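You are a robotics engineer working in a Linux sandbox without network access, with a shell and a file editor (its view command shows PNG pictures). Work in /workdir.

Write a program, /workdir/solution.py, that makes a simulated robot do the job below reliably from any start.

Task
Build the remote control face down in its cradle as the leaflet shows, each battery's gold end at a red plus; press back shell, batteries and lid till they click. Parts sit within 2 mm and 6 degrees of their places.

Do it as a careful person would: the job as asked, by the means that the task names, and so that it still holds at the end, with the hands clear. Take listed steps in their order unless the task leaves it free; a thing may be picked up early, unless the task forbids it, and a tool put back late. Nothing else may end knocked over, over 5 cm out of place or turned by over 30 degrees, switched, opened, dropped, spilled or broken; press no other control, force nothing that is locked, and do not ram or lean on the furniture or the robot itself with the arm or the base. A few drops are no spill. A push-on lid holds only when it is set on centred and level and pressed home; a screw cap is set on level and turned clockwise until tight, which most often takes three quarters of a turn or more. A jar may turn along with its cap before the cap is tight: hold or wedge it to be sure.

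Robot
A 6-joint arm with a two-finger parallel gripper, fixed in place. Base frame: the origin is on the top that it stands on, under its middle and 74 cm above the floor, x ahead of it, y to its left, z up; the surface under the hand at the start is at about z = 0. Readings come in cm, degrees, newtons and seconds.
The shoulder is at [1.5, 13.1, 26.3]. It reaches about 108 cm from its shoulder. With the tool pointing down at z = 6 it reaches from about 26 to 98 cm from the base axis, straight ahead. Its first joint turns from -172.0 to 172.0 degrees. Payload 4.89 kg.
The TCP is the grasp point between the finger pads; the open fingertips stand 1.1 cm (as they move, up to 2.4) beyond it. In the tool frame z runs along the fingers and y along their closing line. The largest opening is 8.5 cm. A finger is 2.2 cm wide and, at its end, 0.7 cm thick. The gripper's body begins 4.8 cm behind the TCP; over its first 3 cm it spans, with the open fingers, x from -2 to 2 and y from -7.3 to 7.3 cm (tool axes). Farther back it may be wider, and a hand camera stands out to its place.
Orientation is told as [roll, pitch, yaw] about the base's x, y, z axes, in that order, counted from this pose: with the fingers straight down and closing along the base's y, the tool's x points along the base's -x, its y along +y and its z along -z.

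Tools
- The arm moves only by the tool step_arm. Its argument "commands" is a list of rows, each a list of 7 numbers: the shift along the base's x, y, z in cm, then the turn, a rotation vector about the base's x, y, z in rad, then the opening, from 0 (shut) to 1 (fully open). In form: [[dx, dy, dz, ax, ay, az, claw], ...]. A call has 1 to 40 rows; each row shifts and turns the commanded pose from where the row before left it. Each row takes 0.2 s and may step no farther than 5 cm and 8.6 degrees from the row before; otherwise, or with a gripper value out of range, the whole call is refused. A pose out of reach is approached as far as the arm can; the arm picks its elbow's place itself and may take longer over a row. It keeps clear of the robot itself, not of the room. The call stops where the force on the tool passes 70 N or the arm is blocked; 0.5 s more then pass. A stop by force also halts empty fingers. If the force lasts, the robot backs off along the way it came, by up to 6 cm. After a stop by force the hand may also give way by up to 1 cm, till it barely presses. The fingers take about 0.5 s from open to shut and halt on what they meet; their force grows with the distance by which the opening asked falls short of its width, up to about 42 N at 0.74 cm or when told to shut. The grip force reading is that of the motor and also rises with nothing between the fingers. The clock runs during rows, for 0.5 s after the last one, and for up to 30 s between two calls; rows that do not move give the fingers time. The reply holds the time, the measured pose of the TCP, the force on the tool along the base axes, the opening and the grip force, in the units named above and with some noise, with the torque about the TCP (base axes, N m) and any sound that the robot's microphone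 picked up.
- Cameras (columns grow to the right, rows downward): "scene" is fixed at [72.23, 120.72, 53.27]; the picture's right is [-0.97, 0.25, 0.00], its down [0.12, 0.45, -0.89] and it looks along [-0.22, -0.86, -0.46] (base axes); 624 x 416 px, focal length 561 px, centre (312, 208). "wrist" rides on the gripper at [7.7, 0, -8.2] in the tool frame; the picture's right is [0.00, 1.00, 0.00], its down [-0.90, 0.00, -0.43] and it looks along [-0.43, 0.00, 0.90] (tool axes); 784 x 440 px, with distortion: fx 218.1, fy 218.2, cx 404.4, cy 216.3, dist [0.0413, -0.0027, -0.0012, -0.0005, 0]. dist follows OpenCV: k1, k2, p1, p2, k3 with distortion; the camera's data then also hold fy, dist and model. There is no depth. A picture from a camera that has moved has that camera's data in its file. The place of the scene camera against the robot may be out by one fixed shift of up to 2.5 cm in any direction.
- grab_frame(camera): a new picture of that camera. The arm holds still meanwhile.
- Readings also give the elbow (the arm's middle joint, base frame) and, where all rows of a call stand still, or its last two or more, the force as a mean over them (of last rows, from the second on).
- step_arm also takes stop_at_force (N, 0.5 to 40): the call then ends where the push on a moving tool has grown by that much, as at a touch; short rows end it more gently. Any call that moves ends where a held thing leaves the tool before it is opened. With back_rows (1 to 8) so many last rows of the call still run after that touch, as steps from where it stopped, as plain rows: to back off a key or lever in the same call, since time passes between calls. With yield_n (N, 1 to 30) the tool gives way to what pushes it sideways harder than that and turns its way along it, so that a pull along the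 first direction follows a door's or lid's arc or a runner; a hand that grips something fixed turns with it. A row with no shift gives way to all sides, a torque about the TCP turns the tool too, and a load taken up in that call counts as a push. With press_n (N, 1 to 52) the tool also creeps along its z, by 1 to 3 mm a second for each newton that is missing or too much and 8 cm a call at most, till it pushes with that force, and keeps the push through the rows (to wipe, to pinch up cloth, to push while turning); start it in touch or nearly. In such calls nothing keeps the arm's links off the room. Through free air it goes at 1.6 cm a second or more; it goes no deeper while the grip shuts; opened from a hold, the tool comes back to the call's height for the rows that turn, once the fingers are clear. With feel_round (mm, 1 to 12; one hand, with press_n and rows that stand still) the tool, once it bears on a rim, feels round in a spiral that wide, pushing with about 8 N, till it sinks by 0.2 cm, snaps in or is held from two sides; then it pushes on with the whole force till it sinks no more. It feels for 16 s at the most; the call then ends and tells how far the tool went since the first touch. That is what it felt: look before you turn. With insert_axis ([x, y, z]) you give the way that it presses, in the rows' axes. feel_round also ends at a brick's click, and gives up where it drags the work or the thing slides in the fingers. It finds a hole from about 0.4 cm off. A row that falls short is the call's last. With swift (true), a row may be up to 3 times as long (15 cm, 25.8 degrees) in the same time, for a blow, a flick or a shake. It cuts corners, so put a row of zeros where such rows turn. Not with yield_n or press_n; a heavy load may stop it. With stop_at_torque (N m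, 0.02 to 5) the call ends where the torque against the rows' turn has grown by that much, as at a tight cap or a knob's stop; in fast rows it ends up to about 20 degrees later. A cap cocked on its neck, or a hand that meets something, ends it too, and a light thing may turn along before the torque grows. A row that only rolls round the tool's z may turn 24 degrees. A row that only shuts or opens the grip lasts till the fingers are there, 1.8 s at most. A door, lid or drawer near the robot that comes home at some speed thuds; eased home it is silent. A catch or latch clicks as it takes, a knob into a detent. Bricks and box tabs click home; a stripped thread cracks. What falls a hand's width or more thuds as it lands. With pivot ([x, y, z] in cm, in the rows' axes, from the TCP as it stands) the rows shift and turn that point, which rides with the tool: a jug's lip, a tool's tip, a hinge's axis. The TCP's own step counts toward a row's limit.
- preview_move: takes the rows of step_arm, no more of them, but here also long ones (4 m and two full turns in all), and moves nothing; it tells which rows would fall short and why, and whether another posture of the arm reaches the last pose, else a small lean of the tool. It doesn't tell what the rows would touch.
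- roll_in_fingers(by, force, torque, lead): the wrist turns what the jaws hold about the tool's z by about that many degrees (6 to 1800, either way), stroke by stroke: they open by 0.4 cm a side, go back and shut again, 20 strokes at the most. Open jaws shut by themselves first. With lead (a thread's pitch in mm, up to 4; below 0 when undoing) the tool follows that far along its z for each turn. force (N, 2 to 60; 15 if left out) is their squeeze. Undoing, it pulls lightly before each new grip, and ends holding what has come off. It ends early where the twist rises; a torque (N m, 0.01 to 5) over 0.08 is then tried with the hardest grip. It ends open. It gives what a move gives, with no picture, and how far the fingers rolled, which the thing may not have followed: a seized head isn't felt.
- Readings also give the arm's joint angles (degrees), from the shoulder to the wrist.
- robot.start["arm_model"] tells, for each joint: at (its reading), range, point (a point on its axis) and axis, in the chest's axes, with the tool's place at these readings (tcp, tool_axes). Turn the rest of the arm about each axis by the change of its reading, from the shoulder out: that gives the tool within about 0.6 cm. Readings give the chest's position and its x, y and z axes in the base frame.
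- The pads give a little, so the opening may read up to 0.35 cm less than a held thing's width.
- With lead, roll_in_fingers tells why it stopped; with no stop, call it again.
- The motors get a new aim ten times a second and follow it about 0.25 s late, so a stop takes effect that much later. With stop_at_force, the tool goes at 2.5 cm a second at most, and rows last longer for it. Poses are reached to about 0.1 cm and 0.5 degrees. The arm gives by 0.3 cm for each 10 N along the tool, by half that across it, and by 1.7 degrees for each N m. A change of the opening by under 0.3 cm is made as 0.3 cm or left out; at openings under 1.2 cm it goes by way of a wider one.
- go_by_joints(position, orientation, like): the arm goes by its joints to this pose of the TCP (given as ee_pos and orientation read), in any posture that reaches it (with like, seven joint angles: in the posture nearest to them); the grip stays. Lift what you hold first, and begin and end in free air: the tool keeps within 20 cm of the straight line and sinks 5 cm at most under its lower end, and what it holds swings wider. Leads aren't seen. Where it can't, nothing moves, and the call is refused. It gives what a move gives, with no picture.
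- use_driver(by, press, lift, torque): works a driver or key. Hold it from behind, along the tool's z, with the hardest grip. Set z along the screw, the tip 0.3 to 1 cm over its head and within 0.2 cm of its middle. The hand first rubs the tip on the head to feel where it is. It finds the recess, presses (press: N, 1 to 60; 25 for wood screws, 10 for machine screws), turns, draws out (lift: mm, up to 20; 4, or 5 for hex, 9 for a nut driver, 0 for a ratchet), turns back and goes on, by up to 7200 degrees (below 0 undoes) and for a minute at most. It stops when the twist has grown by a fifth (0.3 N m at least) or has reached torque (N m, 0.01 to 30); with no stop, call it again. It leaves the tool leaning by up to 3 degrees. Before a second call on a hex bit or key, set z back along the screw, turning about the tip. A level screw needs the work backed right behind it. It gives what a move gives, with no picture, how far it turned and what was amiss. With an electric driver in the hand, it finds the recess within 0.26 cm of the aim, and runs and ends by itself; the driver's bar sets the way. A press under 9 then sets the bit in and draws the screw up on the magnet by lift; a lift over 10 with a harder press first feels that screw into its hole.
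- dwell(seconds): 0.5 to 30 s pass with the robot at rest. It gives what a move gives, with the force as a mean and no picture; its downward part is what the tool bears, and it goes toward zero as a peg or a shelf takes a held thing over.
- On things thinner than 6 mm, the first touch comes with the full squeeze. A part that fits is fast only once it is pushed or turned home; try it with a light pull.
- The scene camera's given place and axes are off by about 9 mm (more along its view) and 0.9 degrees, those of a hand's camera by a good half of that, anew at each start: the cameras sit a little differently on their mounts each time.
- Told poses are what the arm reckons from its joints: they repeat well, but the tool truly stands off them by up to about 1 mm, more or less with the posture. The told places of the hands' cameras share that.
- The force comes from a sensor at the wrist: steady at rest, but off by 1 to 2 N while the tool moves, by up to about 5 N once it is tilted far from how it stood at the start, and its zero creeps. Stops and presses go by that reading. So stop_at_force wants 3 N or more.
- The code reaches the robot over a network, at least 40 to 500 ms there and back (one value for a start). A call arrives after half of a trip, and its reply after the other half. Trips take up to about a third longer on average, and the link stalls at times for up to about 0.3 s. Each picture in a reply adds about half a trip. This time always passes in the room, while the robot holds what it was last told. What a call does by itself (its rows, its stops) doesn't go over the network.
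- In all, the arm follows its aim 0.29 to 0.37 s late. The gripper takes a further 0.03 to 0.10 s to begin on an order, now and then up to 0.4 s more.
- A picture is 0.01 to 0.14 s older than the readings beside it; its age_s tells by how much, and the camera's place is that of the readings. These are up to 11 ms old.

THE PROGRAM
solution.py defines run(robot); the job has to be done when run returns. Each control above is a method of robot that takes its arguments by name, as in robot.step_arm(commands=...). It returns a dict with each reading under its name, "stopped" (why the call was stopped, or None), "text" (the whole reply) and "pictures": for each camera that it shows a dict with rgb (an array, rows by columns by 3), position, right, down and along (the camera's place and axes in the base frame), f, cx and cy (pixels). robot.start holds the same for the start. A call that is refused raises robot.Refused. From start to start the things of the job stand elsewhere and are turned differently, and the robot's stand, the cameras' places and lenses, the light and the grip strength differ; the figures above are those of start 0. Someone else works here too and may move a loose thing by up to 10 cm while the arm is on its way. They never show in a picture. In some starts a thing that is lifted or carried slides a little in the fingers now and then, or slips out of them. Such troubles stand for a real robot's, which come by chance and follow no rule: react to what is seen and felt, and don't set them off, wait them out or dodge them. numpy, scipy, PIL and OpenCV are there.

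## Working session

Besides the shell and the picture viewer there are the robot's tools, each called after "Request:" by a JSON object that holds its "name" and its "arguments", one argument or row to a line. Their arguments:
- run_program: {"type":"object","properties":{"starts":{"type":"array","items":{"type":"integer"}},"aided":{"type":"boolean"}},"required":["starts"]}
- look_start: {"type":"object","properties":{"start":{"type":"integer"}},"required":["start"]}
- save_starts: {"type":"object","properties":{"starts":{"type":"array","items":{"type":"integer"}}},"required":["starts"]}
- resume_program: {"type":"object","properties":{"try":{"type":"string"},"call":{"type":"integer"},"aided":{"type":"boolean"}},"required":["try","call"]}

Start 0 reads:
time_s: 0.0
ee_pos: [44.47, 27.32, 30.23]
orientation: [0.0, 0.0, 0.0]
ft_force: [0.1, 0.0, 0.0]
torque: [0.01, 0.02, 0.01]
width: 8.51
grip_force: 0.0
joint angles: [18.9, -1.6, 0.0, 113.1, 111.4, 90.0, 18.9]
elbow: [4.6, 0.29, 68.81]
chest position: [-0.01, -0.02, 26.3]
chest axes: [[1.0, 0.0, 0.0], [0.0, 1.0, 0.0], [0.0, 0.0, 1.0]]
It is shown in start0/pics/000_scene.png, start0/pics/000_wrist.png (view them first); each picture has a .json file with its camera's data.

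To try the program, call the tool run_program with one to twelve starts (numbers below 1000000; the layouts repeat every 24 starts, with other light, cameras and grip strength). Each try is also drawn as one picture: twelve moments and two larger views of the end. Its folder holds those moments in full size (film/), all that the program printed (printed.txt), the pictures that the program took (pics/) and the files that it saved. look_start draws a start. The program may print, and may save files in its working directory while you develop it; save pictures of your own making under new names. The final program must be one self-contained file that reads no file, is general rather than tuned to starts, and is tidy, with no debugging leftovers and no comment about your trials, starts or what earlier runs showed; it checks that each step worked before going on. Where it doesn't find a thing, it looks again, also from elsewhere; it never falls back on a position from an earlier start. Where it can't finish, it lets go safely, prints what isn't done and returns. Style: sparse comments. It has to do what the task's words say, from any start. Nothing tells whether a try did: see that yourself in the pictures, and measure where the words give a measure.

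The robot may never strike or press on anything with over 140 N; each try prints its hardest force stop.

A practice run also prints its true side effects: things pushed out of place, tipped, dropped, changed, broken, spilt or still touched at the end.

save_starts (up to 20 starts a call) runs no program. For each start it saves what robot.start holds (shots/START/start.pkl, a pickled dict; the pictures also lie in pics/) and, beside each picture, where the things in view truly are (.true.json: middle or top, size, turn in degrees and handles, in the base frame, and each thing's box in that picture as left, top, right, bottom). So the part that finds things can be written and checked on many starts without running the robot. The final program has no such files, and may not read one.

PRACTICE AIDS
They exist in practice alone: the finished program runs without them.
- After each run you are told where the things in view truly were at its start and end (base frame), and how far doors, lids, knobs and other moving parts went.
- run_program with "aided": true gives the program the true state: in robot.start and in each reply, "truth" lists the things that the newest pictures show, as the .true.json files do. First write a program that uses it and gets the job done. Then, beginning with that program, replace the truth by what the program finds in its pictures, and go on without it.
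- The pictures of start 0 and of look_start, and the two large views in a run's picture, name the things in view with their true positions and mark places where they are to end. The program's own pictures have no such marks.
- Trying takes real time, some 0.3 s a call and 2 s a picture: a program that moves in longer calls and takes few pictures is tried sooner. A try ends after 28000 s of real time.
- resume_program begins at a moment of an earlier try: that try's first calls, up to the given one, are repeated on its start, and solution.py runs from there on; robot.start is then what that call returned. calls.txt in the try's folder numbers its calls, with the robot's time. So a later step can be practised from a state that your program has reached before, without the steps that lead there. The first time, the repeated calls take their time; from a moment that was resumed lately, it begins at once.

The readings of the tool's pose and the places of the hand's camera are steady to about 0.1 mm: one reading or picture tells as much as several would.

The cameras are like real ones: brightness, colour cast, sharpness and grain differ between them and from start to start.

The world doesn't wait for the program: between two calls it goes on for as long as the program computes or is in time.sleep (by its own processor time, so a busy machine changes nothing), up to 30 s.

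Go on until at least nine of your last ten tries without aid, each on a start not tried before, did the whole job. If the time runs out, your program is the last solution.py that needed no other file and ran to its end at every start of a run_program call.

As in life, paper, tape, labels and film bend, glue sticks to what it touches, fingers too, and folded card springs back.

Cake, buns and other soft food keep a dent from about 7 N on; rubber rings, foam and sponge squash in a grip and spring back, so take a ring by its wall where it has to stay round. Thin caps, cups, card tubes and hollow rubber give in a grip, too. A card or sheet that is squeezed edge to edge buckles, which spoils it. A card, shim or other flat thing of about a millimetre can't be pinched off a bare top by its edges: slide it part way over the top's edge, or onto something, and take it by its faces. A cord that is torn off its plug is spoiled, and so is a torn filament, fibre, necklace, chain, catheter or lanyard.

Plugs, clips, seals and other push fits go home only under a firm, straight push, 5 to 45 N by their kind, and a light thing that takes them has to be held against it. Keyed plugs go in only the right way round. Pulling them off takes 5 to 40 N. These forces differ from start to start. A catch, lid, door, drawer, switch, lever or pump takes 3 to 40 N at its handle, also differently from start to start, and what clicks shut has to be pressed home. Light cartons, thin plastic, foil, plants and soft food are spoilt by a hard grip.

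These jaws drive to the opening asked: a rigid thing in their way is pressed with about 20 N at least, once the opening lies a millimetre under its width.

```bash
cd /workdir; ls -laR . | head -50; cat start0/pics/*.json; nproc; free -g; python3 -V
```

```text
.:
total 16
drwxr-xr-x  4 agent agent 4096 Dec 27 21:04 .
drwxr-xr-x 22 root  root  4096 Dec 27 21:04 ..
drwxr-xr-x  2 agent agent 4096 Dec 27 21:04 pics
drwxr-xr-x  3 agent agent 4096 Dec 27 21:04 start0

./pics:
total 8
drwxr-xr-x 2 agent agent 4096 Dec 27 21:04 .
drwxr-xr-x 4 agent agent 4096 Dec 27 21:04 ..

./start0:
total 12
drwxr-xr-x 3 agent agent 4096 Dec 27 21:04 .
drwxr-xr-x 4 agent agent 4096 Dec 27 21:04 ..
drwxr-xr-x 2 agent agent 4096 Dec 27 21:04 pics

./start0/pics:
total 952
drwxr-xr-x 2 agent agent   4096 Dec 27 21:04 .
drwxr-xr-x 3 agent agent   4096 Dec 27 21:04 ..
-rw-r--r-- 1 agent agent    195 Jan  1  1970 000_scene.json
-rw-r--r-- 1 agent agent 445823 Jan  1  1970 000_scene.png
-rw-r--r-- 1 agent agent    271 Jan  1  1970 000_wrist.json
-rw-r--r-- 1 agent agent 510764 Jan  1  1970 000_wrist.png
{"position": [72.23, 120.72, 53.27], "right": [-0.9675, 0.253, 0.0], "down": [0.1174, 0.4491, -0.8857], "along": [-0.2241, -0.8569, -0.4642], "f": 561.2, "cx": 312.0, "cy": 208.0, "age_s": 0.048}{"position": [36.84, 27.34, 38.35], "right": [0.001, 1.0, 0.0004], "down": [0.9026, -0.001, 0.4306], "along": [0.4306, -0.0001, -0.9026], "f": 218.1, "cx": 404.4, "cy": 216.3, "fy": 218.2, "dist": [0.0413, -0.0027, -0.0012, -0.0005, 0], "model": "radial", "age_s": 0.039}2
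               total        used        free      shared  buff/cache   available
Mem:               3           0           3           0           0           3
Swap:              0           0           0
Python 3.13.15
```

View /workdir/start0/pics/000_scene.png

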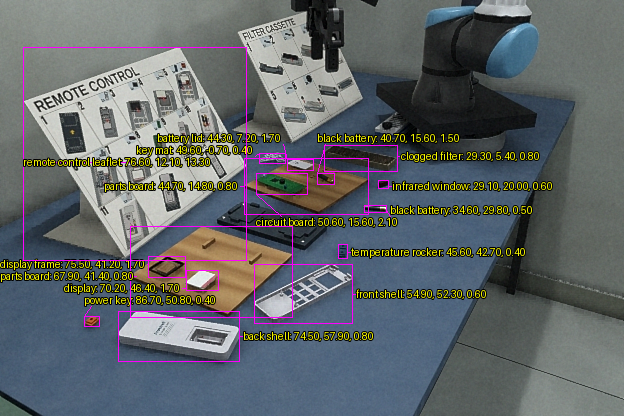

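View /workdir/start0/pics/000_wrist.png

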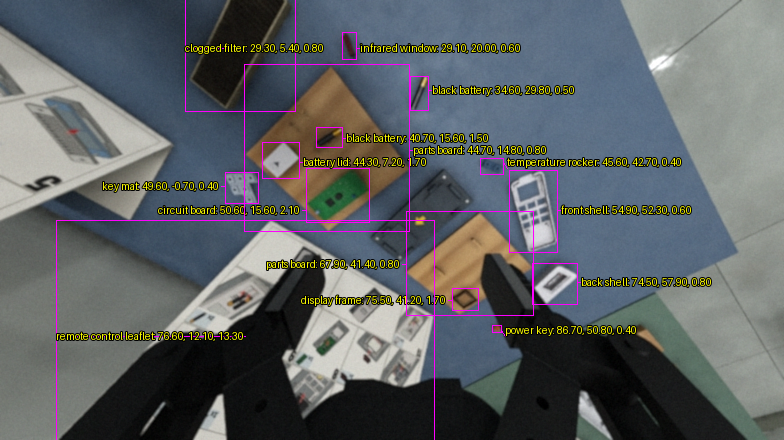

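Request:
{"name": "save_starts", "arguments": {
  "starts": [0,1,2,3,4,5,6,7,8,9,10,11]
}}

```text
shots/0: start.pkl, pics/000_scene.true.json, pics/000_wrist.true.json
shots/1: start.pkl, pics/000_scene.true.json, pics/000_wrist.true.json
shots/2: start.pkl, pics/000_scene.true.json, pics/000_wrist.true.json
shots/3: start.pkl, pics/000_scene.true.json, pics/000_wrist.true.json
shots/4: start.pkl, pics/000_scene.true.json, pics/000_wrist.true.json
shots/5: start.pkl, pics/000_scene.true.json, pics/000_wrist.true.json
shots/6: start.pkl, pics/000_scene.true.json, pics/000_wrist.true.json
shots/7: start.pkl, pics/000_scene.true.json, pics/000_wrist.true.json
shots/8: start.pkl, pics/000_scene.true.json, pics/000_wrist.true.json
shots/9: start.pkl, pics/000_scene.true.json, pics/000_wrist.true.json
shots/10: start.pkl, pics/000_scene.true.json, pics/000_wrist.true.json
shots/11: start.pkl, pics/000_scene.true.json, pics/000_wrist.true.json
```

Request:
{"name": "look_start", "arguments": {
  "start": 1
}}

```text
time_s: 0.0
ee_pos: [36.96, -37.7, 29.7]
orientation: [-0.1, 0.0, 0.1]
ft_force: [-0.3, 0.0, -0.1]
torque: [0.0, -0.05, 0.0]
width: 8.53
grip_force: 0.2
joint angles: [-66.5, 0.8, 0.0, 111.5, 112.4, 90.0, -66.6]
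elbow: [6.91, -0.32, 68.8]
chest position: [-0.0, -0.02, 26.32]
chest axes: [[1.0, 0.0, 0.0], [0.0, 1.0, 0.0], [0.0, 0.0, 1.0]]
pictures: runs/002_start1/pics/000_scene.png, runs/002_start1/pics/000_wrist.png
```

```bash
cd /workdir; ls -R shots/0 runs; cat shots/0/pics/000_scene.true.json; echo; cat shots/0/pics/000_wrist.true.json; python3 -c "
import pickle
d=pickle.load(open('shots/0/start.pkl','rb'))
for k,v in d.items():
    if k=='pictures':
        for c,p in v.items(): print(c,{a:(b if a!='rgb' else b.shape) for a,b in p.items()})
    else: print(k,v)
"; pip list 2>/dev/null; which gcc g++ cc clang
```

```text
runs:
002_start1

runs/002_start1:
pics

runs/002_start1/pics:
000_scene.json
000_scene.png
000_wrist.json
000_wrist.png

shots/0:
pics
start.pkl

shots/0/pics:
000_scene.json
000_scene.png
000_scene.true.json
000_wrist.json
000_wrist.png
000_wrist.true.json
{"time_s": 0.0, "things": [{"name": "front shell", "centre": [54.9, 52.3, 0.6], "size": [5.5, 16.2, 1.2], "yaw": 115.0, "tilt": 0, "foot_top_z": [0.0, 1.2], "box": [254, 264, 352, 323]}, {"name": "display frame", "centre": [75.5, 41.2, 1.7], "size": [4.4, 4.0, 0.4], "yaw": -138.0, "tilt": 0, "foot_top_z": [1.5, 1.9], "box": [148, 256, 185, 277]}, {"name": "display", "centre": [70.2, 46.4, 1.7], "size": [3.9, 3.5, 0.3], "yaw": -133.0, "tilt": 0, "foot_top_z": [1.5, 1.8], "box": [186, 270, 218, 290]}, {"name": "key mat", "centre": [49.6, -0.7, 0.4], "size": [5.0, 5.6, 0.8], "yaw": -86.0, "tilt": 0, "foot_top_z": [0.0, 0.8], "box": [259, 153, 285, 163]}, {"name": "temperature rocker", "centre": [45.6, 42.7, 0.4], "size": [1.4, 3.7, 0.8], "yaw": -23.0, "tilt": 0, "foot_top_z": [0.0, 0.8], "box": [338, 244, 347, 258]}, {"name": "power key", "centre": [86.7, 50.8, 0.4], "size": [1.4, 1.7, 0.8], "yaw": 141.0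, "tilt": 0, "foot_top_z": [0.0, 0.8], "box": [84, 316, 99, 326]}, {"name": "infrared window", "centre": [29.1, 20.0, 0.6], "size": [2.9, 0.8, 1.2], "yaw": 19.0, "tilt": 0, "foot_top_z": [0.0, 1.2], "box": [378, 180, 388, 188]}, {"name": "circuit board", "centre": [50.6, 15.6, 2.1], "size": [4.6, 10.9, 1.0], "yaw": -144.0, "tilt": 0, "foot_top_z": [1.6, 2.6], "box": [256, 173, 307, 194]}, {"name": "back shell", "centre": [74.5, 57.9, 0.8], "size": [5.5, 16.2, 1.6], "yaw": -119.0, "tilt": 0, "foot_top_z": [0.0, 1.6], "box": [118, 311, 239, 361]}, {"name": "black battery", "centre": [40.7, 15.6, 1.5], "size": [1.0, 4.4, 1.0], "yaw": 28.0, "tilt": 22, "foot_top_z": [0.6, 2.3], "box": [317, 173, 334, 184]}, {"name": "black battery", "centre": [34.6, 29.8, 0.5], "size": [1.0, 4.4, 1.0], "yaw": 65.0, "tilt": 0, "foot_top_z": [0.0, 1.0], "box": [364, 205, 386, 212]}, {"name": "battery lid", "centre": [44.3, 7.2, 1.7], "size": [3.1, 5.4, 0.2], "yaw": -142.0, "tilt": 0, "foot_top_z": [1.6, 1.8], "box": [287, 159, 313, 170]}, {"name": "parts board", "centre": [44.7, 14.8, 0.8], "size": [18.4, 20.0, 1.6], "yaw": -142.0, "tilt": 0, "foot_top_z": [0.0, 1.6], "box": [244, 158, 368, 214]}, {"name": "clogged filter", "centre": [29.3, 5.4, 0.8], "size": [16.8, 5.0, 1.6], "yaw": -45.0, "tilt": 0, "foot_top_z": [0.0, 1.6], "box": [324, 145, 397, 171]}, {"name": "parts board", "centre": [67.9, 41.4, 0.8], "size": [18.4, 20.0, 1.6], "yaw": -135.0, "tilt": 0, "foot_top_z": [0.0, 1.6], "box": [130, 226, 292, 317]}, {"name": "remote control leaflet", "centre": [76.6, 12.1, 13.3], "size": [42.0, 19.3, 26.5], "yaw": -129.0, "tilt": 0, "foot_top_z": [0.0, 26.5], "box": [23, 47, 246, 260]}]}
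{"time_s": 0.0, "things": [{"name": "front shell", "centre": [54.9, 52.3, 0.6], "size": [5.5, 16.2, 1.2], "yaw": 115.0, "tilt": 0, "foot_top_z": [0.0, 1.2], "box": [509, 170, 557, 252]}, {"name": "display frame", "centre": [75.5, 41.2, 1.7], "size": [4.4, 4.0, 0.4], "yaw": -138.0, "tilt": 0, "foot_top_z": [1.5, 1.9], "box": [452, 288, 478, 310]}, {"name": "display", "centre": [70.2, 46.4, 1.7], "size": [3.9, 3.5, 0.3], "yaw": -133.0, "tilt": 0, "foot_top_z": [1.5, 1.8]}, {"name": "key mat", "centre": [49.6, -0.7, 0.4], "size": [5.0, 5.6, 0.8], "yaw": -86.0, "tilt": 0, "foot_top_z": [0.0, 0.8], "box": [225, 172, 258, 203]}, {"name": "temperature rocker", "centre": [45.6, 42.7, 0.4], "size": [1.4, 3.7, 0.8], "yaw": -23.0, "tilt": 0, "foot_top_z": [0.0, 0.8], "box": [480, 158, 503, 174]}, {"name": "power key", "centre": [86.7, 50.8, 0.4], "size": [1.4, 1.7, 0.8], "yaw": 141.0, "tilt": 0, "foot_top_z": [0.0, 0.8], "box": [492, 325, 501, 332]}, {"name": "infrared window", "centre": [29.1, 20.0, 0.6], "size": [2.9, 0.8, 1.2], "yaw": 19.0, "tilt": 0, "foot_top_z": [0.0, 1.2], "box": [342, 32, 356, 59]}, {"name": "circuit board", "centre": [50.6, 15.6, 2.1], "size": [4.6, 10.9, 1.0], "yaw": -144.0, "tilt": 0, "foot_top_z": [1.6, 2.6], "box": [306, 168, 369, 222]}, {"name": "back shell", "centre": [74.5, 57.9, 0.8], "size": [5.5, 16.2, 1.6], "yaw": -119.0, "tilt": 0, "foot_top_z": [0.0, 1.6], "box": [532, 263, 577, 304]}, {"name": "black battery", "centre": [40.7, 15.6, 1.5], "size": [1.0, 4.4, 1.0], "yaw": 28.0, "tilt": 22, "foot_top_z": [0.6, 2.3], "box": [316, 127, 342, 147]}, {"name": "black battery", "centre": [34.6, 29.8, 0.5], "size": [1.0, 4.4, 1.0], "yaw": 65.0, "tilt": 0, "foot_top_z": [0.0, 1.0], "box": [410, 76, 428, 110]}, {"name": "battery lid", "centre": [44.3, 7.2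, 1.7], "size": [3.1, 5.4, 0.2], "yaw": -142.0, "tilt": 0, "foot_top_z": [1.6, 1.8], "box": [262, 142, 299, 178]}, {"name": "parts board", "centre": [44.7, 14.8, 0.8], "size": [18.4, 20.0, 1.6], "yaw": -142.0, "tilt": 0, "foot_top_z": [0.0, 1.6], "box": [244, 64, 409, 231]}, {"name": "clogged filter", "centre": [29.3, 5.4, 0.8], "size": [16.8, 5.0, 1.6], "yaw": -45.0, "tilt": 0, "foot_top_z": [0.0, 1.6], "box": [185, -18, 295, 111]}, {"name": "parts board", "centre": [67.9, 41.4, 0.8], "size": [18.4, 20.0, 1.6], "yaw": -135.0, "tilt": 0, "foot_top_z": [0.0, 1.6], "box": [406, 211, 533, 315]}, {"name": "remote control leaflet", "centre": [76.6, 12.1, 13.3], "size": [42.0, 19.3, 26.5], "yaw": -129.0, "tilt": 0, "foot_top_z": [0.0, 26.5], "box": [56, 220, 434, 455]}]}stopped None
text time_s: 0.0
ee_pos: [44.47, 27.32, 30.23]
orientation: [0.0, 0.0, 0.0]
ft_force: [0.1, 0.0, 0.0]
torque: [0.01, 0.02, 0.01]
width: 8.51
grip_force: 0.0
joint angles: [18.9, -1.6, 0.0, 113.1, 111.4, 90.0, 18.9]
elbow: [4.6, 0.29, 68.81]
chest position: [-0.01, -0.02, 26.3]
chest axes: [[1.0, 0.0, 0.0], [0.0, 1.0, 0.0], [0.0, 0.0, 1.0]]
time_s 0.0
ee_pos [44.47, 27.32, 30.23]
orientation [0.0, 0.0, 0.0]
ft_force [0.1, 0.0, 0.0]
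torque [0.01, 0.02, 0.01]
width 8.51
grip_force 0.0
joint angles [18.9, -1.6, 0.0, 113.1, 111.4, 90.0, 18.9]
elbow [4.6, 0.29, 68.81]
chest position [-0.01, -0.02, 26.3]
chest axes [[1.0, 0.0, 0.0], [0.0, 1.0, 0.0], [0.0, 0.0, 1.0]]
scene {'position': array([ 72.23, 120.72,  53.27]), 'right': array([-0.9675,  0.253 ,  0.    ]), 'down': array([ 0.1174,  0.4491, -0.8857]), 'along': array([-0.2241, -0.8569, -0.4642]), 'f': 561.2, 'cx': 312.0, 'cy': 208.0, 'age_s': 0.048, 'rgb': (416, 624, 3)}
wrist {'position': array([36.84, 27.34, 38.35]), 'right': array([1.e-03, 1.e+00, 4.e-04]), 'down': array([ 0.9026, -0.001 ,  0.4306]), 'along': array([ 4.306e-01, -1.000e-04, -9.026e-01]), 'f': 218.1, 'cx': 404.4, 'cy': 216.3, 'fy': 218.2, 'dist': array([ 0.0413, -0.0027, -0.0012, -0.0005,  0.    ]), 'model': 'radial', 'age_s': 0.039, 'rgb': (440, 784, 3)}
arm_model {'at': [18.87, -1.64, 0.0, 113.09, 111.42, 89.99, 18.89], 'range': [[-170.0, 170.0], [-95.0, 112.0], [0.0, 0.0], [2.0, 164.0], [-66.0, 273.0], [-170.0, 170.0], [-175.0, 175.0]], 'point': [[6.0, 0.0, 0.0], [1.54, 13.06, 0.0], [1.54, 13.06, 0.0], [4.62, 0.27, 42.49], [39.15, 12.07, 28.15], [35.04, 24.09, 28.15], [44.5, 27.32, 18.15]], 'axis': [[0.0, 0.0, 1.0], [-0.3234, 0.9462, 0.0], [0.0, 0.0, 0.0], [-0.3234, 0.9462, 0.0], [0.3234, -0.9462, 0.0], [-0.9462, -0.3234, 0.0004], [-0.0004, 0.0, -1.0]], 'slides': [False, False, False, False, False, False, False], 'tcp': [44.49, 27.32, 3.95], 'tool_axes': [[-1.0, 0.0004, 0.0004], [0.0004, 1.0, 0.0], [-0.0004, 0.0, -1.0]]}which: no gcc in (/usr/local/sbin:/usr/local/bin:/usr/sbin:/usr/bin:/sbin:/bin)
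which: no g++ in (/usr/local/sbin:/usr/local/bin:/usr/sbin:/usr/bin:/sbin:/bin)
which: no cc in (/usr/local/sbin:/usr/local/bin:/usr/sbin:/usr/bin:/sbin:/bin)
which: no clang in (/usr/local/sbin:/usr/local/bin:/usr/sbin:/usr/bin:/sbin:/bin)
```

View /workdir/runs/002_start1/pics/000_scene.png

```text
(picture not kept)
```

View /workdir/runs/002_start1/pics/000_wrist.png

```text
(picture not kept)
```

Request:
{"name": "save_starts", "arguments": {
  "starts": [12,13,14,15,16,17,18,19,20,21,22,23]
}}

```text
shots/12: start.pkl, pics/000_scene.true.json, pics/000_wrist.true.json
shots/13: start.pkl, pics/000_scene.true.json, pics/000_wrist.true.json
shots/14: start.pkl, pics/000_scene.true.json, pics/000_wrist.true.json
shots/15: start.pkl, pics/000_scene.true.json, pics/000_wrist.true.json
shots/16: start.pkl, pics/000_scene.true.json, pics/000_wrist.true.json
shots/17: start.pkl, pics/000_scene.true.json, pics/000_wrist.true.json
shots/18: start.pkl, pics/000_scene.true.json, pics/000_wrist.true.json
shots/19: start.pkl, pics/000_scene.true.json, pics/000_wrist.true.json
shots/20: start.pkl, pics/000_scene.true.json, pics/000_wrist.true.json
shots/21: start.pkl, pics/000_scene.true.json, pics/000_wrist.true.json
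shots/22: start.pkl, pics/000_scene.true.json, pics/000_wrist.true.json
shots/23: start.pkl, pics/000_scene.true.json, pics/000_wrist.true.json
```

```bash
cd /workdir; python3 -c "
import numpy, scipy, cv2, PIL; print(numpy.__version__, scipy.__version__, cv2.__version__, PIL.__version__)
import importlib
for m in ['torch','sklearn','numba','matplotlib','skimage','mujoco','jax']:
    try: importlib.import_module(m); print(m,'ok')
    except Exception as e: print(m,'no')
"; lscpu | head -30; df -h /workdir /tmp
```

```text
2.3.5 1.16.1 4.12.0 12.3.0
torch no
sklearn no
numba no
matplotlib no
skimage no
mujoco ok
jax no
Filesystem      Size  Used Avail Use% Mounted on
/dev/vda        252G  1.4G   80G   2% /
/dev/vda        252G  1.4G   80G   2% /bash: lscpu: command not found
```

View /workdir/tmp/w0.png

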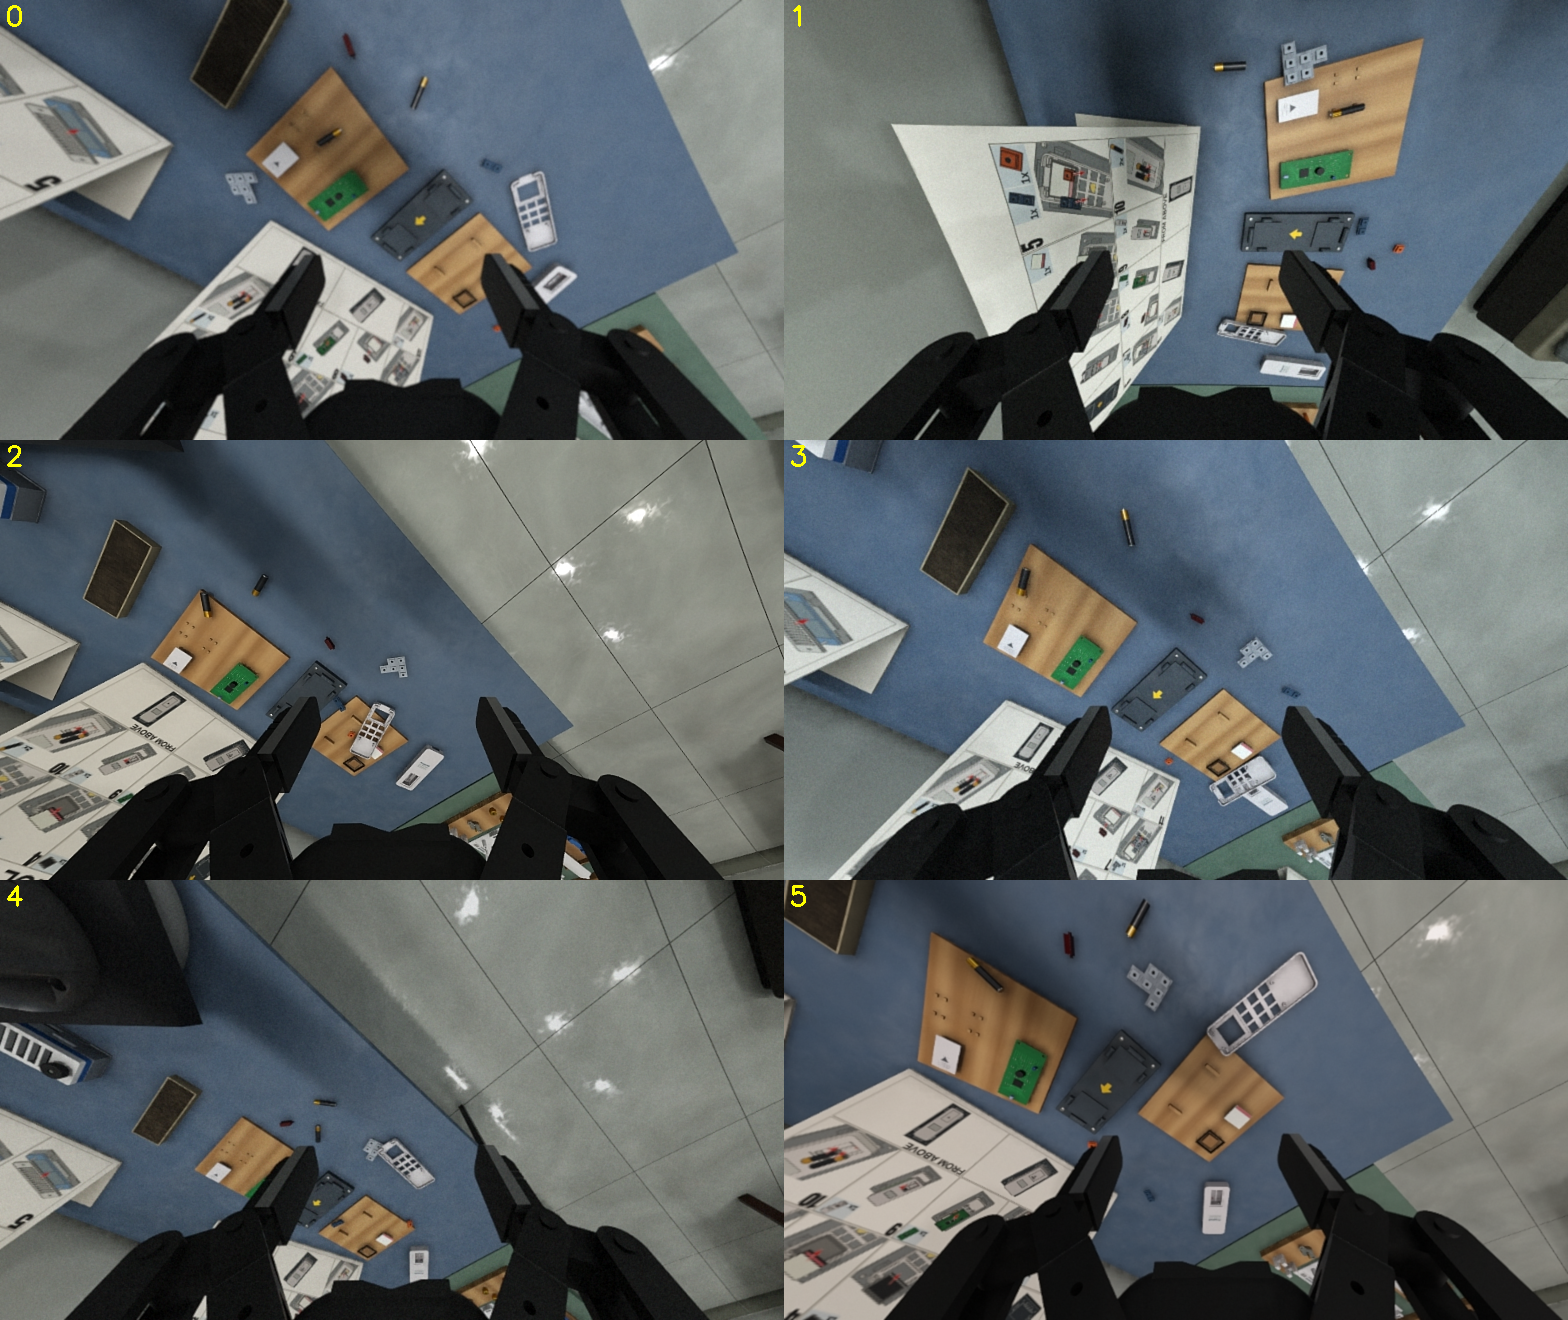

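View /workdir/tmp/s0.png

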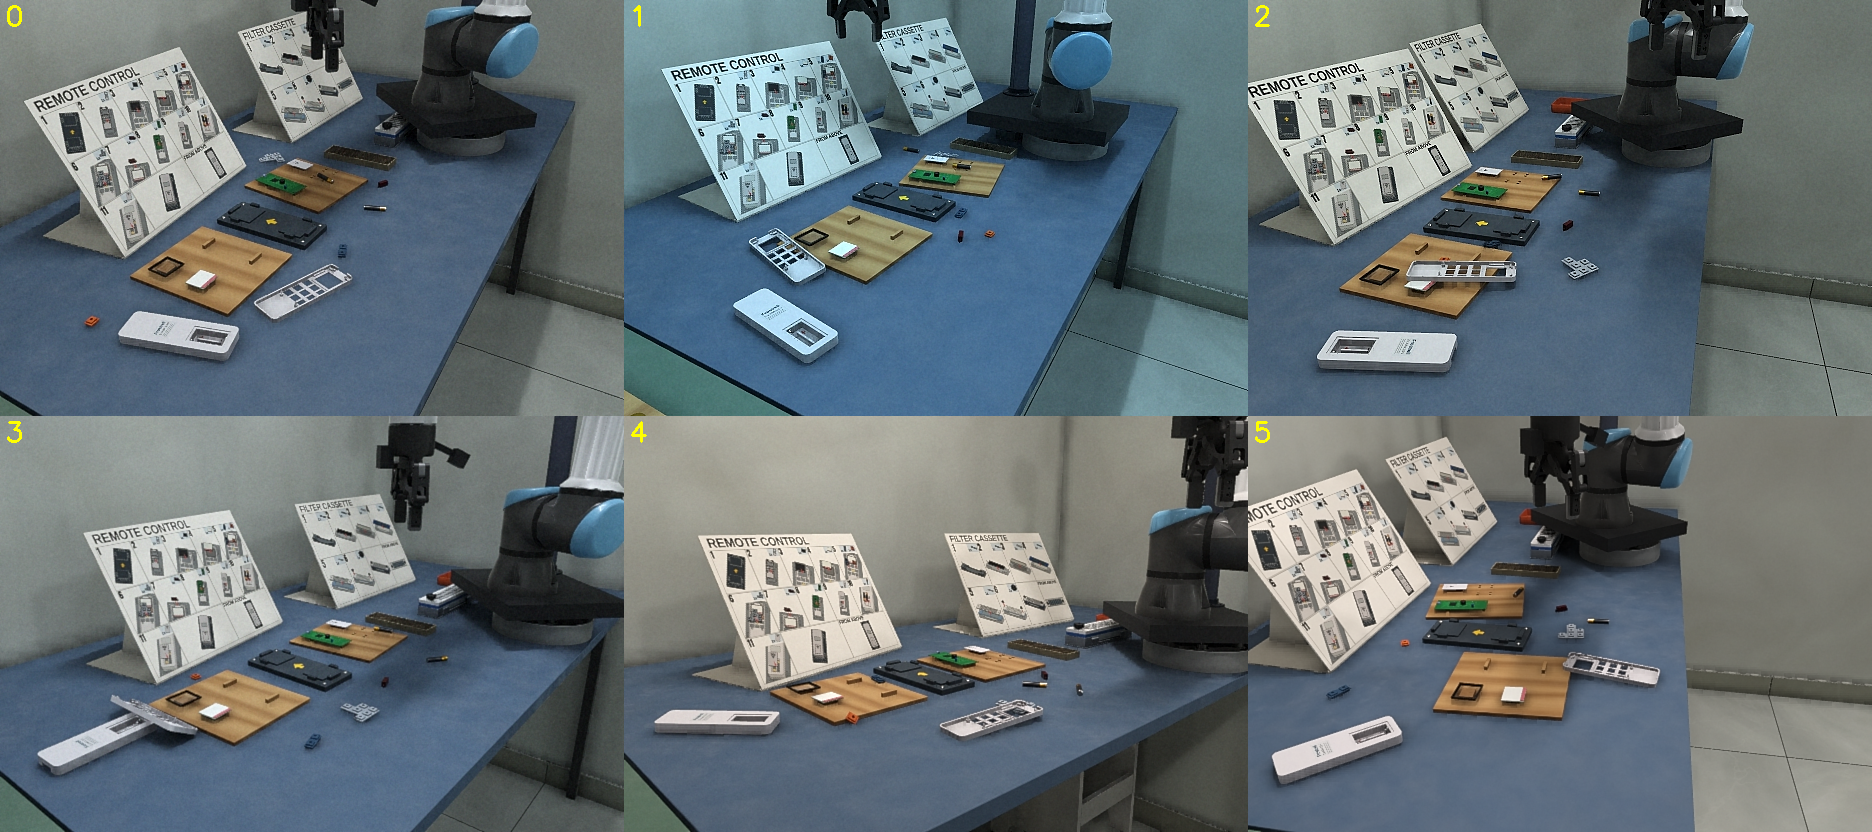

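```bash
cd /workdir; python3 -c "
import pickle, json, numpy as np, cv2
rows=[]
for s in range(6,24):
    d=pickle.load(open(f'shots/{s}/start.pkl','rb'))
    im=d['pictures']['scene']['rgb'][100:,:,::-1].copy()
    cv2.putText(im,str(s),(5,25),0,0.9,(0,255,255),2)
    rows.append(im)
cv2.imwrite(f'tmp/sA.png',np.vstack([np.hstack(rows[i:i+3]) for i in (0,3,6)]))
cv2.imwrite(f'tmp/sB.png',np.vstack([np.hstack(rows[i:i+3]) for i in (9,12,15)]))
"
```

```text
(no output)
```

View /workdir/tmp/sA.png

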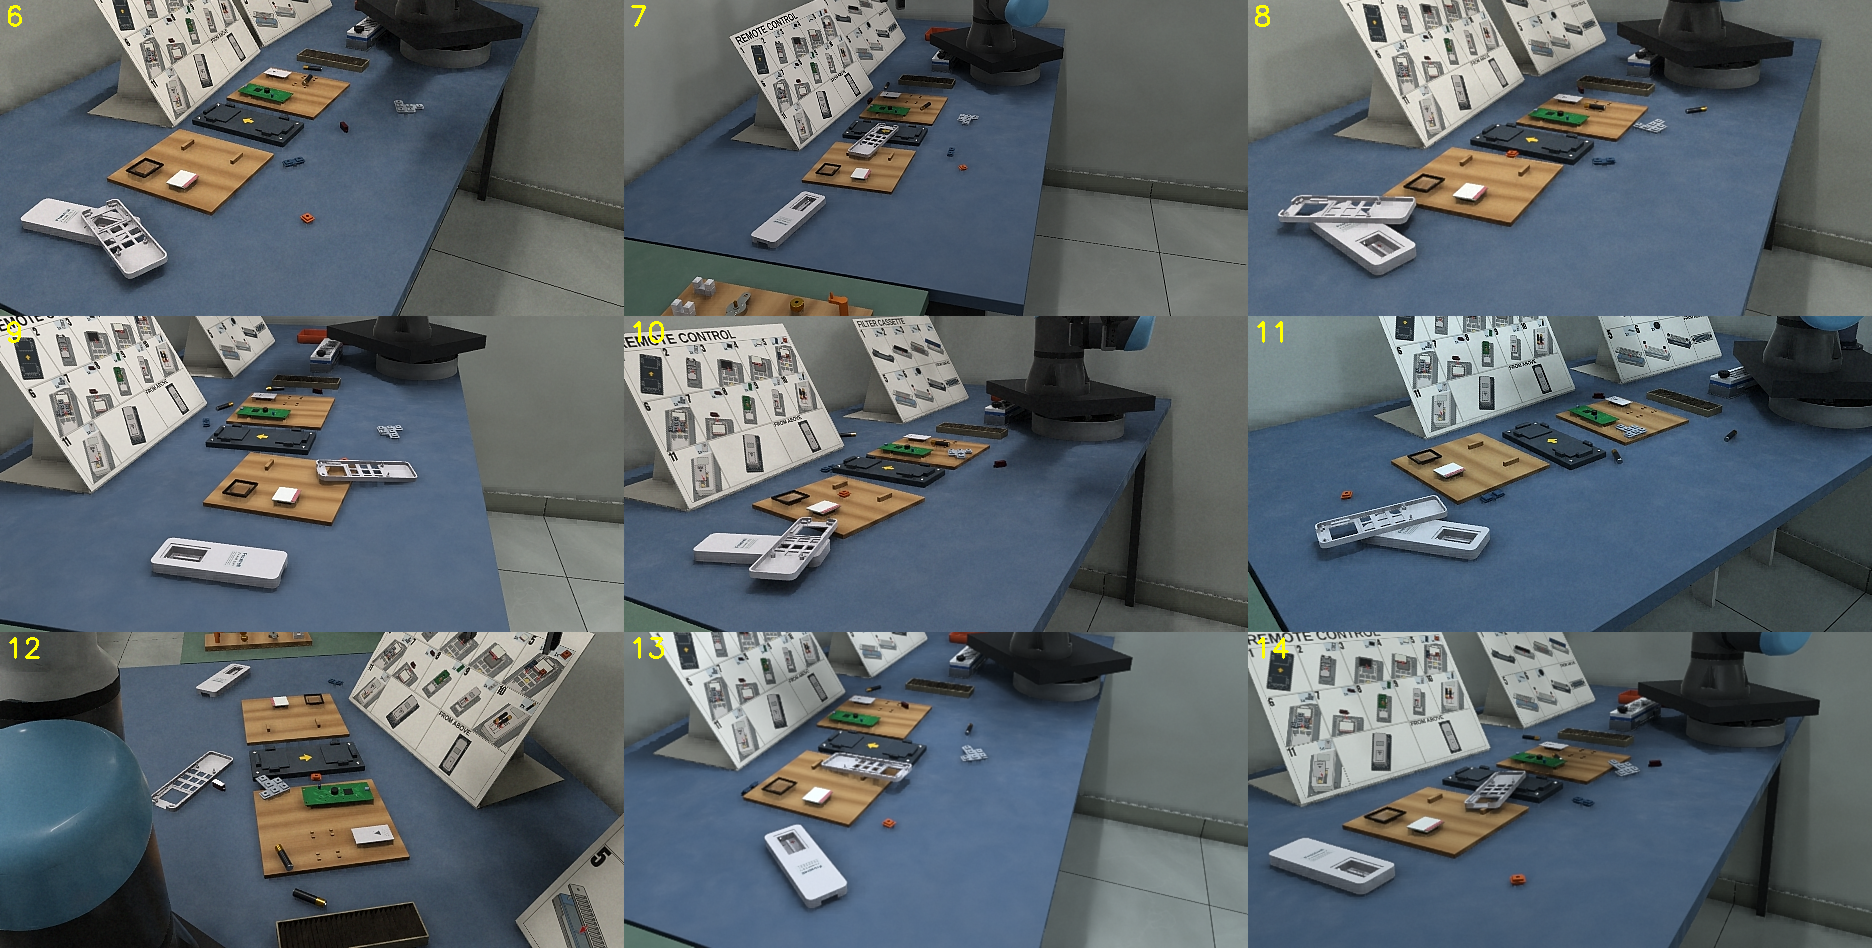

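View /workdir/tmp/sB.png

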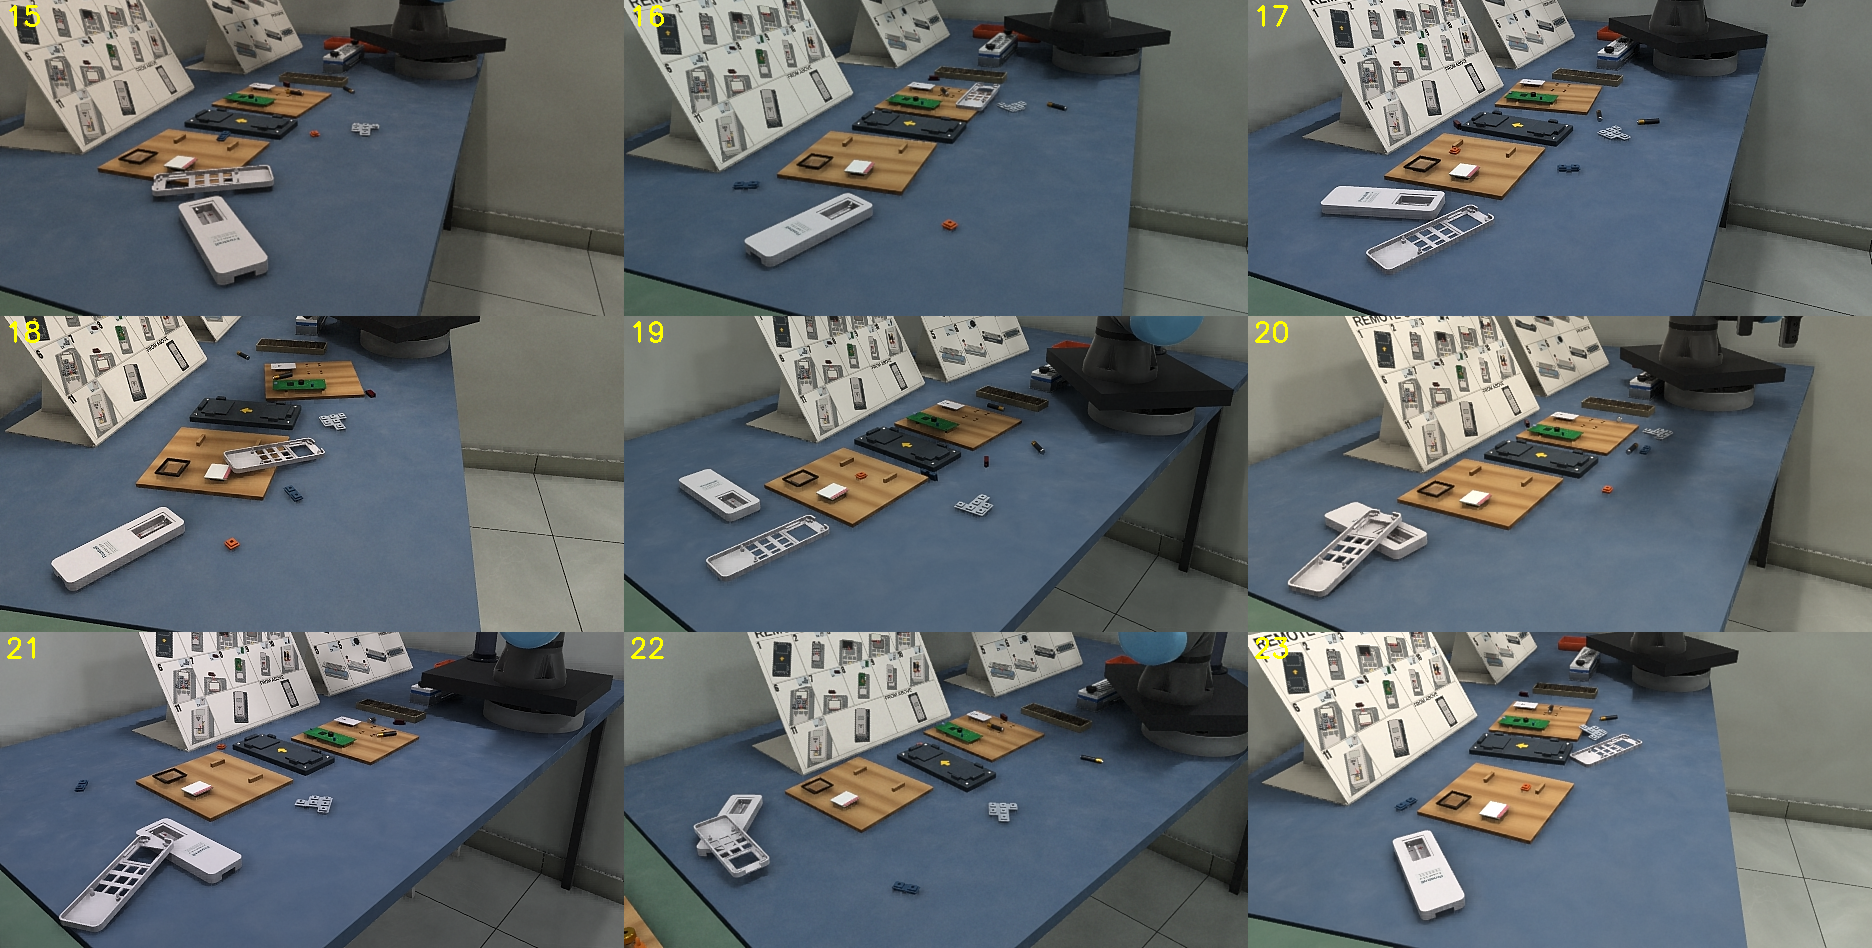

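```bash
cd /workdir; mkdir -p dev; cat > dev/basic.py <<'EOF'
import numpy as np, pickle, json, os, time
from scipy.spatial.transform import Rotation as Rot
R0=np.diag([-1.,1,-1])
def rot(o): return Rot.from_euler('xyz',o,degrees=True).as_matrix()@R0
def Rz(a): return Rot.from_euler('z',a,degrees=True).as_matrix()
def Ry(a): return Rot.from_euler('y',a,degrees=True).as_matrix()
def Rx(a): return Rot.from_euler('x',a,degrees=True).as_matrix()
class Arm:
    def __init__(s,robot):
        s.r=robot; s.last=robot.start; s.p=np.array(s.last['ee_pos']); s.R=rot(s.last['orientation']); s.g=1.0; s.shots=[]
    def go(s,p=None,R=None,g=None,step=4.0,hold=2,**kw):
        p=s.p if p is None else np.array(p,float); R=s.R if R is None else R
        if g is not None: s.g=g
        rv=Rot.from_matrix(R@s.R.T).as_rotvec(); d=p-s.p
        n=int(max(1,np.ceil(np.linalg.norm(d)/step),np.ceil(np.degrees(np.linalg.norm(rv))/8)))
        rows=[[*(d/n),*(rv/n),s.g]]*n+[[0,0,0,0,0,0,s.g]]*hold
        while rows:
            s.last=s.r.step_arm(commands=[[float(x) for x in r] for r in rows[:40]],**kw); rows=rows[40:]
            if s.last['stopped']: print('STOP',s.last['stopped']); break
        s.p=p; s.R=R
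        return s.last
    def shot(s,tag,cam='wrist'):
        r=s.r.grab_frame(camera=cam)
        r=dict(r); r['tag']=tag; s.shots.append(r); return r
    def save(s):
        pickle.dump(s.shots,open('shots.pkl','wb'))
EOF
cat dev/basic.py > solution.py; cat >> solution.py <<'EOF'
def run(robot):
    print(os.getcwd(), os.path.exists('/workdir/dev/basic.py'))
    T=robot.start['truth']; print(T if not isinstance(T,list) else T[:2])
    a=Arm(robot)
    L=np.array([76.6,12.1,0]); Rl=Rz(-129)
    R=Rz(-39)@Ry(-35)@R0
    r=a.go([50,30,30],R); print(r['text']); print({k:(v if k not in('pictures','truth','text') else None) for k,v in r.items()}); print(r['pictures'].keys())
    r=a.shot('far'); print(r['text']); print(r.keys())
    n=Rl@np.array([0,-np.cos(np.radians(35)),np.sin(np.radians(35))])
    for z,xs in ((20,(-15,-5,5,15)),(12,(15,5,-5,-15)),(5,(-15,-5,5))):
        for x in xs:
            P=L+Rl@np.array([x,-9.65+z*np.tan(np.radians(35)),z])
            r=a.go(P+n*5,R,stop_at_force=10) if False else a.go(P+n*5,R)
            print(r['ee_pos'],r['ft_force'])
            a.shot(f'leaf{x}_{z}')
    a.go([50,30,30],R); a.go(None,R0)
    a.save()
EOF
```

```text
(no output)
```

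Request:
{"name": "run_program", "arguments": {
  "starts": [0],
  "aided": true
}}

```text
start 0: the program ran to its end; ended at 33 s after 26 calls; force stops 0; side effects: none; picture: runs/004_start0/film.png
truly, at the start (base frame, cm): front shell middle [54.9, 52.3, 0.6], turned 115.0 degrees; display frame middle [75.5, 41.2, 1.7], turned -138.0 degrees; display middle [70.2, 46.4, 1.7], turned -133.0 degrees; key mat middle [49.6, -0.7, 0.4], turned -86.0 degrees; temperature rocker middle [45.6, 42.7, 0.4], turned -23.0 degrees; power key middle [86.7, 50.8, 0.4], turned 141.0 degrees; infrared window middle [29.1, 20.0, 0.6], turned 19.0 degrees; circuit board middle [50.6, 15.6, 2.1], turned -144.0 degrees; back shell middle [74.5, 57.9, 0.8], turned -119.0 degrees; black battery middle [40.7, 15.6, 1.5], turned 28.0 degrees; black battery middle [34.6, 29.8, 0.5], turned 65.0 degrees; battery lid middle [44.3, 7.2, 1.7], turned -142.0 degrees; parts board middle [44.7, 14.8, 0.8], turned -142.0 degrees; clogged filter middle [29.3, 5.4, 0.8], turned -45.0 degrees; parts board middle [67.9, 41.4, 0.8], turned -135.0 degrees; remote control leaflet middle [76.6, 12.1, 13.3], turned -129.0 degrees
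truly, at the end (base frame, cm): front shell middle [54.9, 52.3, 0.6], turned 115.0 degrees; display frame middle [75.5, 41.2, 1.7], turned -138.0 degrees; display middle [70.2, 46.4, 1.7], turned -133.0 degrees; key mat middle [49.6, -0.7, 0.4], turned -86.0 degrees; temperature rocker middle [45.6, 42.7, 0.4], turned -23.0 degrees; power key middle [86.7, 50.8, 0.4], turned 141.0 degrees; infrared window middle [29.1, 20.0, 0.6], turned 19.0 degrees; circuit board middle [50.6, 15.6, 2.1], turned -144.0 degrees; back shell middle [74.5, 57.9, 0.8], turned -119.0 degrees; black battery middle [40.7, 15.6, 1.5], turned 28.0 degrees; black battery middle [34.6, 29.8, 0.5], turned 65.0 degrees; battery lid middle [44.3, 7.2, 1.7], turned -142.0 degrees; parts board middle [44.7, 14.8, 0.8], turned -142.0 degrees; parts board middle [67.9, 41.4, 0.8], turned -135.0 degrees; remote control leaflet middle [76.6, 12.1, 13.3], turned -129.0 degrees; clogged filter middle [29.3, 5.4, 0.8], turned -45.0 degrees
/workdir/runs/004_start0 True
[{'name': 'front shell', 'centre': [54.9, 52.3, 0.6], 'size': [5.5, 16.2, 1.2], 'yaw': 115.0, 'tilt': 0, 'foot_top_z': [0.0, 1.2]}, {'name': 'display frame', 'centre': [75.5, 41.2, 1.7], 'size': [4.4, 4.0, 0.4], 'yaw': -138.0, 'tilt': 0, 'foot_top_z': [1.5, 1.9]}]
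time_s: 2.5
ee_pos: [50.02, 30.0, 30.06]
orientation: [-0.1, -34.9, -38.7]
ft_force: [-0.8, 0.2, -2.1]
mean force: [-0.56, 0.06, -1.71]
torque: [-0.15, -0.22, -0.01]
width: 8.51
grip_force: 0.1
joint angles: [34.1, 8.1, 0.0, 113.4, 133.0, 123.1, 69.4]
elbow: [10.59, 3.89, 68.4]
joints allow a turn about the tool's z of: [100.0, -240.0]
chest position: [-0.01, -0.02, 26.3]
chest axes: [[1.0, 0.0, 0.0], [0.0, 1.0, 0.0], [0.0, 0.0, 1.0]]
{'stopped': None, 'text': None, 'time_s': 2.5, 'ee_pos': [50.02, 30.0, 30.06], 'orientation': [-0.1, -34.9, -38.7], 'ft_force': [-0.8, 0.2, -2.1], 'mean force': [-0.56, 0.06, -1.71], 'torque': [-0.15, -0.22, -0.01], 'width': 8.51, 'grip_force': 0.1, 'joint angles': [34.1, 8.1, 0.0, 113.4, 133.0, 123.1, 69.4], 'elbow': [10.59, 3.89, 68.4], "joints allow a turn about the tool's z of": [100.0, -240.0], 'chest position': [-0.01, -0.02, 26.3], 'chest axes': [[1.0, 0.0, 0.0], [0.0, 1.0, 0.0], [0.0, 0.0, 1.0]], 'truth': None, 'pictures': None}
dict_keys([])
taken
dict_keys(['stopped', 'text', 'taken', 'truth', 'pictures', 'tag'])
[86.23, 23.58, 22.92] [-0.6, -0.1, -2.3]
[79.92, 15.82, 22.92] [-0.3, 0.1, -1.8]
[73.54, 8.06, 22.94] [0.1, 0.4, -1.8]
[67.34, 0.3, 22.96] [0.0, 0.3, -1.1]
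[62.97, 3.82, 14.92] [-0.3, -0.2, -1.5]
[69.26, 11.59, 14.89] [-0.5, -0.6, -1.6]
[75.56, 19.33, 14.9] [-0.5, -0.3, -1.5]
[81.88, 27.15, 14.98] [-0.6, -0.1, -1.8]
[78.02, 30.22, 7.92] [0.1, -0.2, -1.7]
[71.74, 22.42, 7.99] [0.2, 0.3, -1.7]
[65.45, 14.68, 7.96] [0.0, 0.2, -1.6]
```

```bash
cd /workdir; ls runs/004_start0 runs/004_start0/pics | head -50; head -5 runs/004_start0/calls.txt; python3 -c "
import pickle, cv2, numpy as np
S=pickle.load(open('runs/004_start0/shots.pkl','rb'))
ims=[s['pictures']['wrist']['rgb'][:330,130:680,::-1] for s in S]
cv2.imwrite('tmp/a.png',np.vstack([np.hstack(ims[i:i+3]) for i in (0,3,6,9)]))
"
```

```text
runs/004_start0:
calls.txt
film
film.png
pics
printed.txt
shots.pkl
solution.py

runs/004_start0/pics:
000_scene.json
000_scene.png
000_wrist.json
000_wrist.png
002_wrist.json
002_wrist.png
005_wrist.json
005_wrist.png
007_wrist.json
007_wrist.png
009_wrist.json
009_wrist.png
012_wrist.json
012_wrist.png
014_wrist.json
014_wrist.png
016_wrist.json
016_wrist.png
019_wrist.json
019_wrist.png
021_wrist.json
021_wrist.png
023_wrist.json
023_wrist.png
026_wrist.json
026_wrist.png
028_wrist.json
028_wrist.png
1 2.5 s step_arm
2 2.8 s grab_frame
3 6.1 s step_arm
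4 6.3 s grab_frame
5 8.2 s step_arm
```

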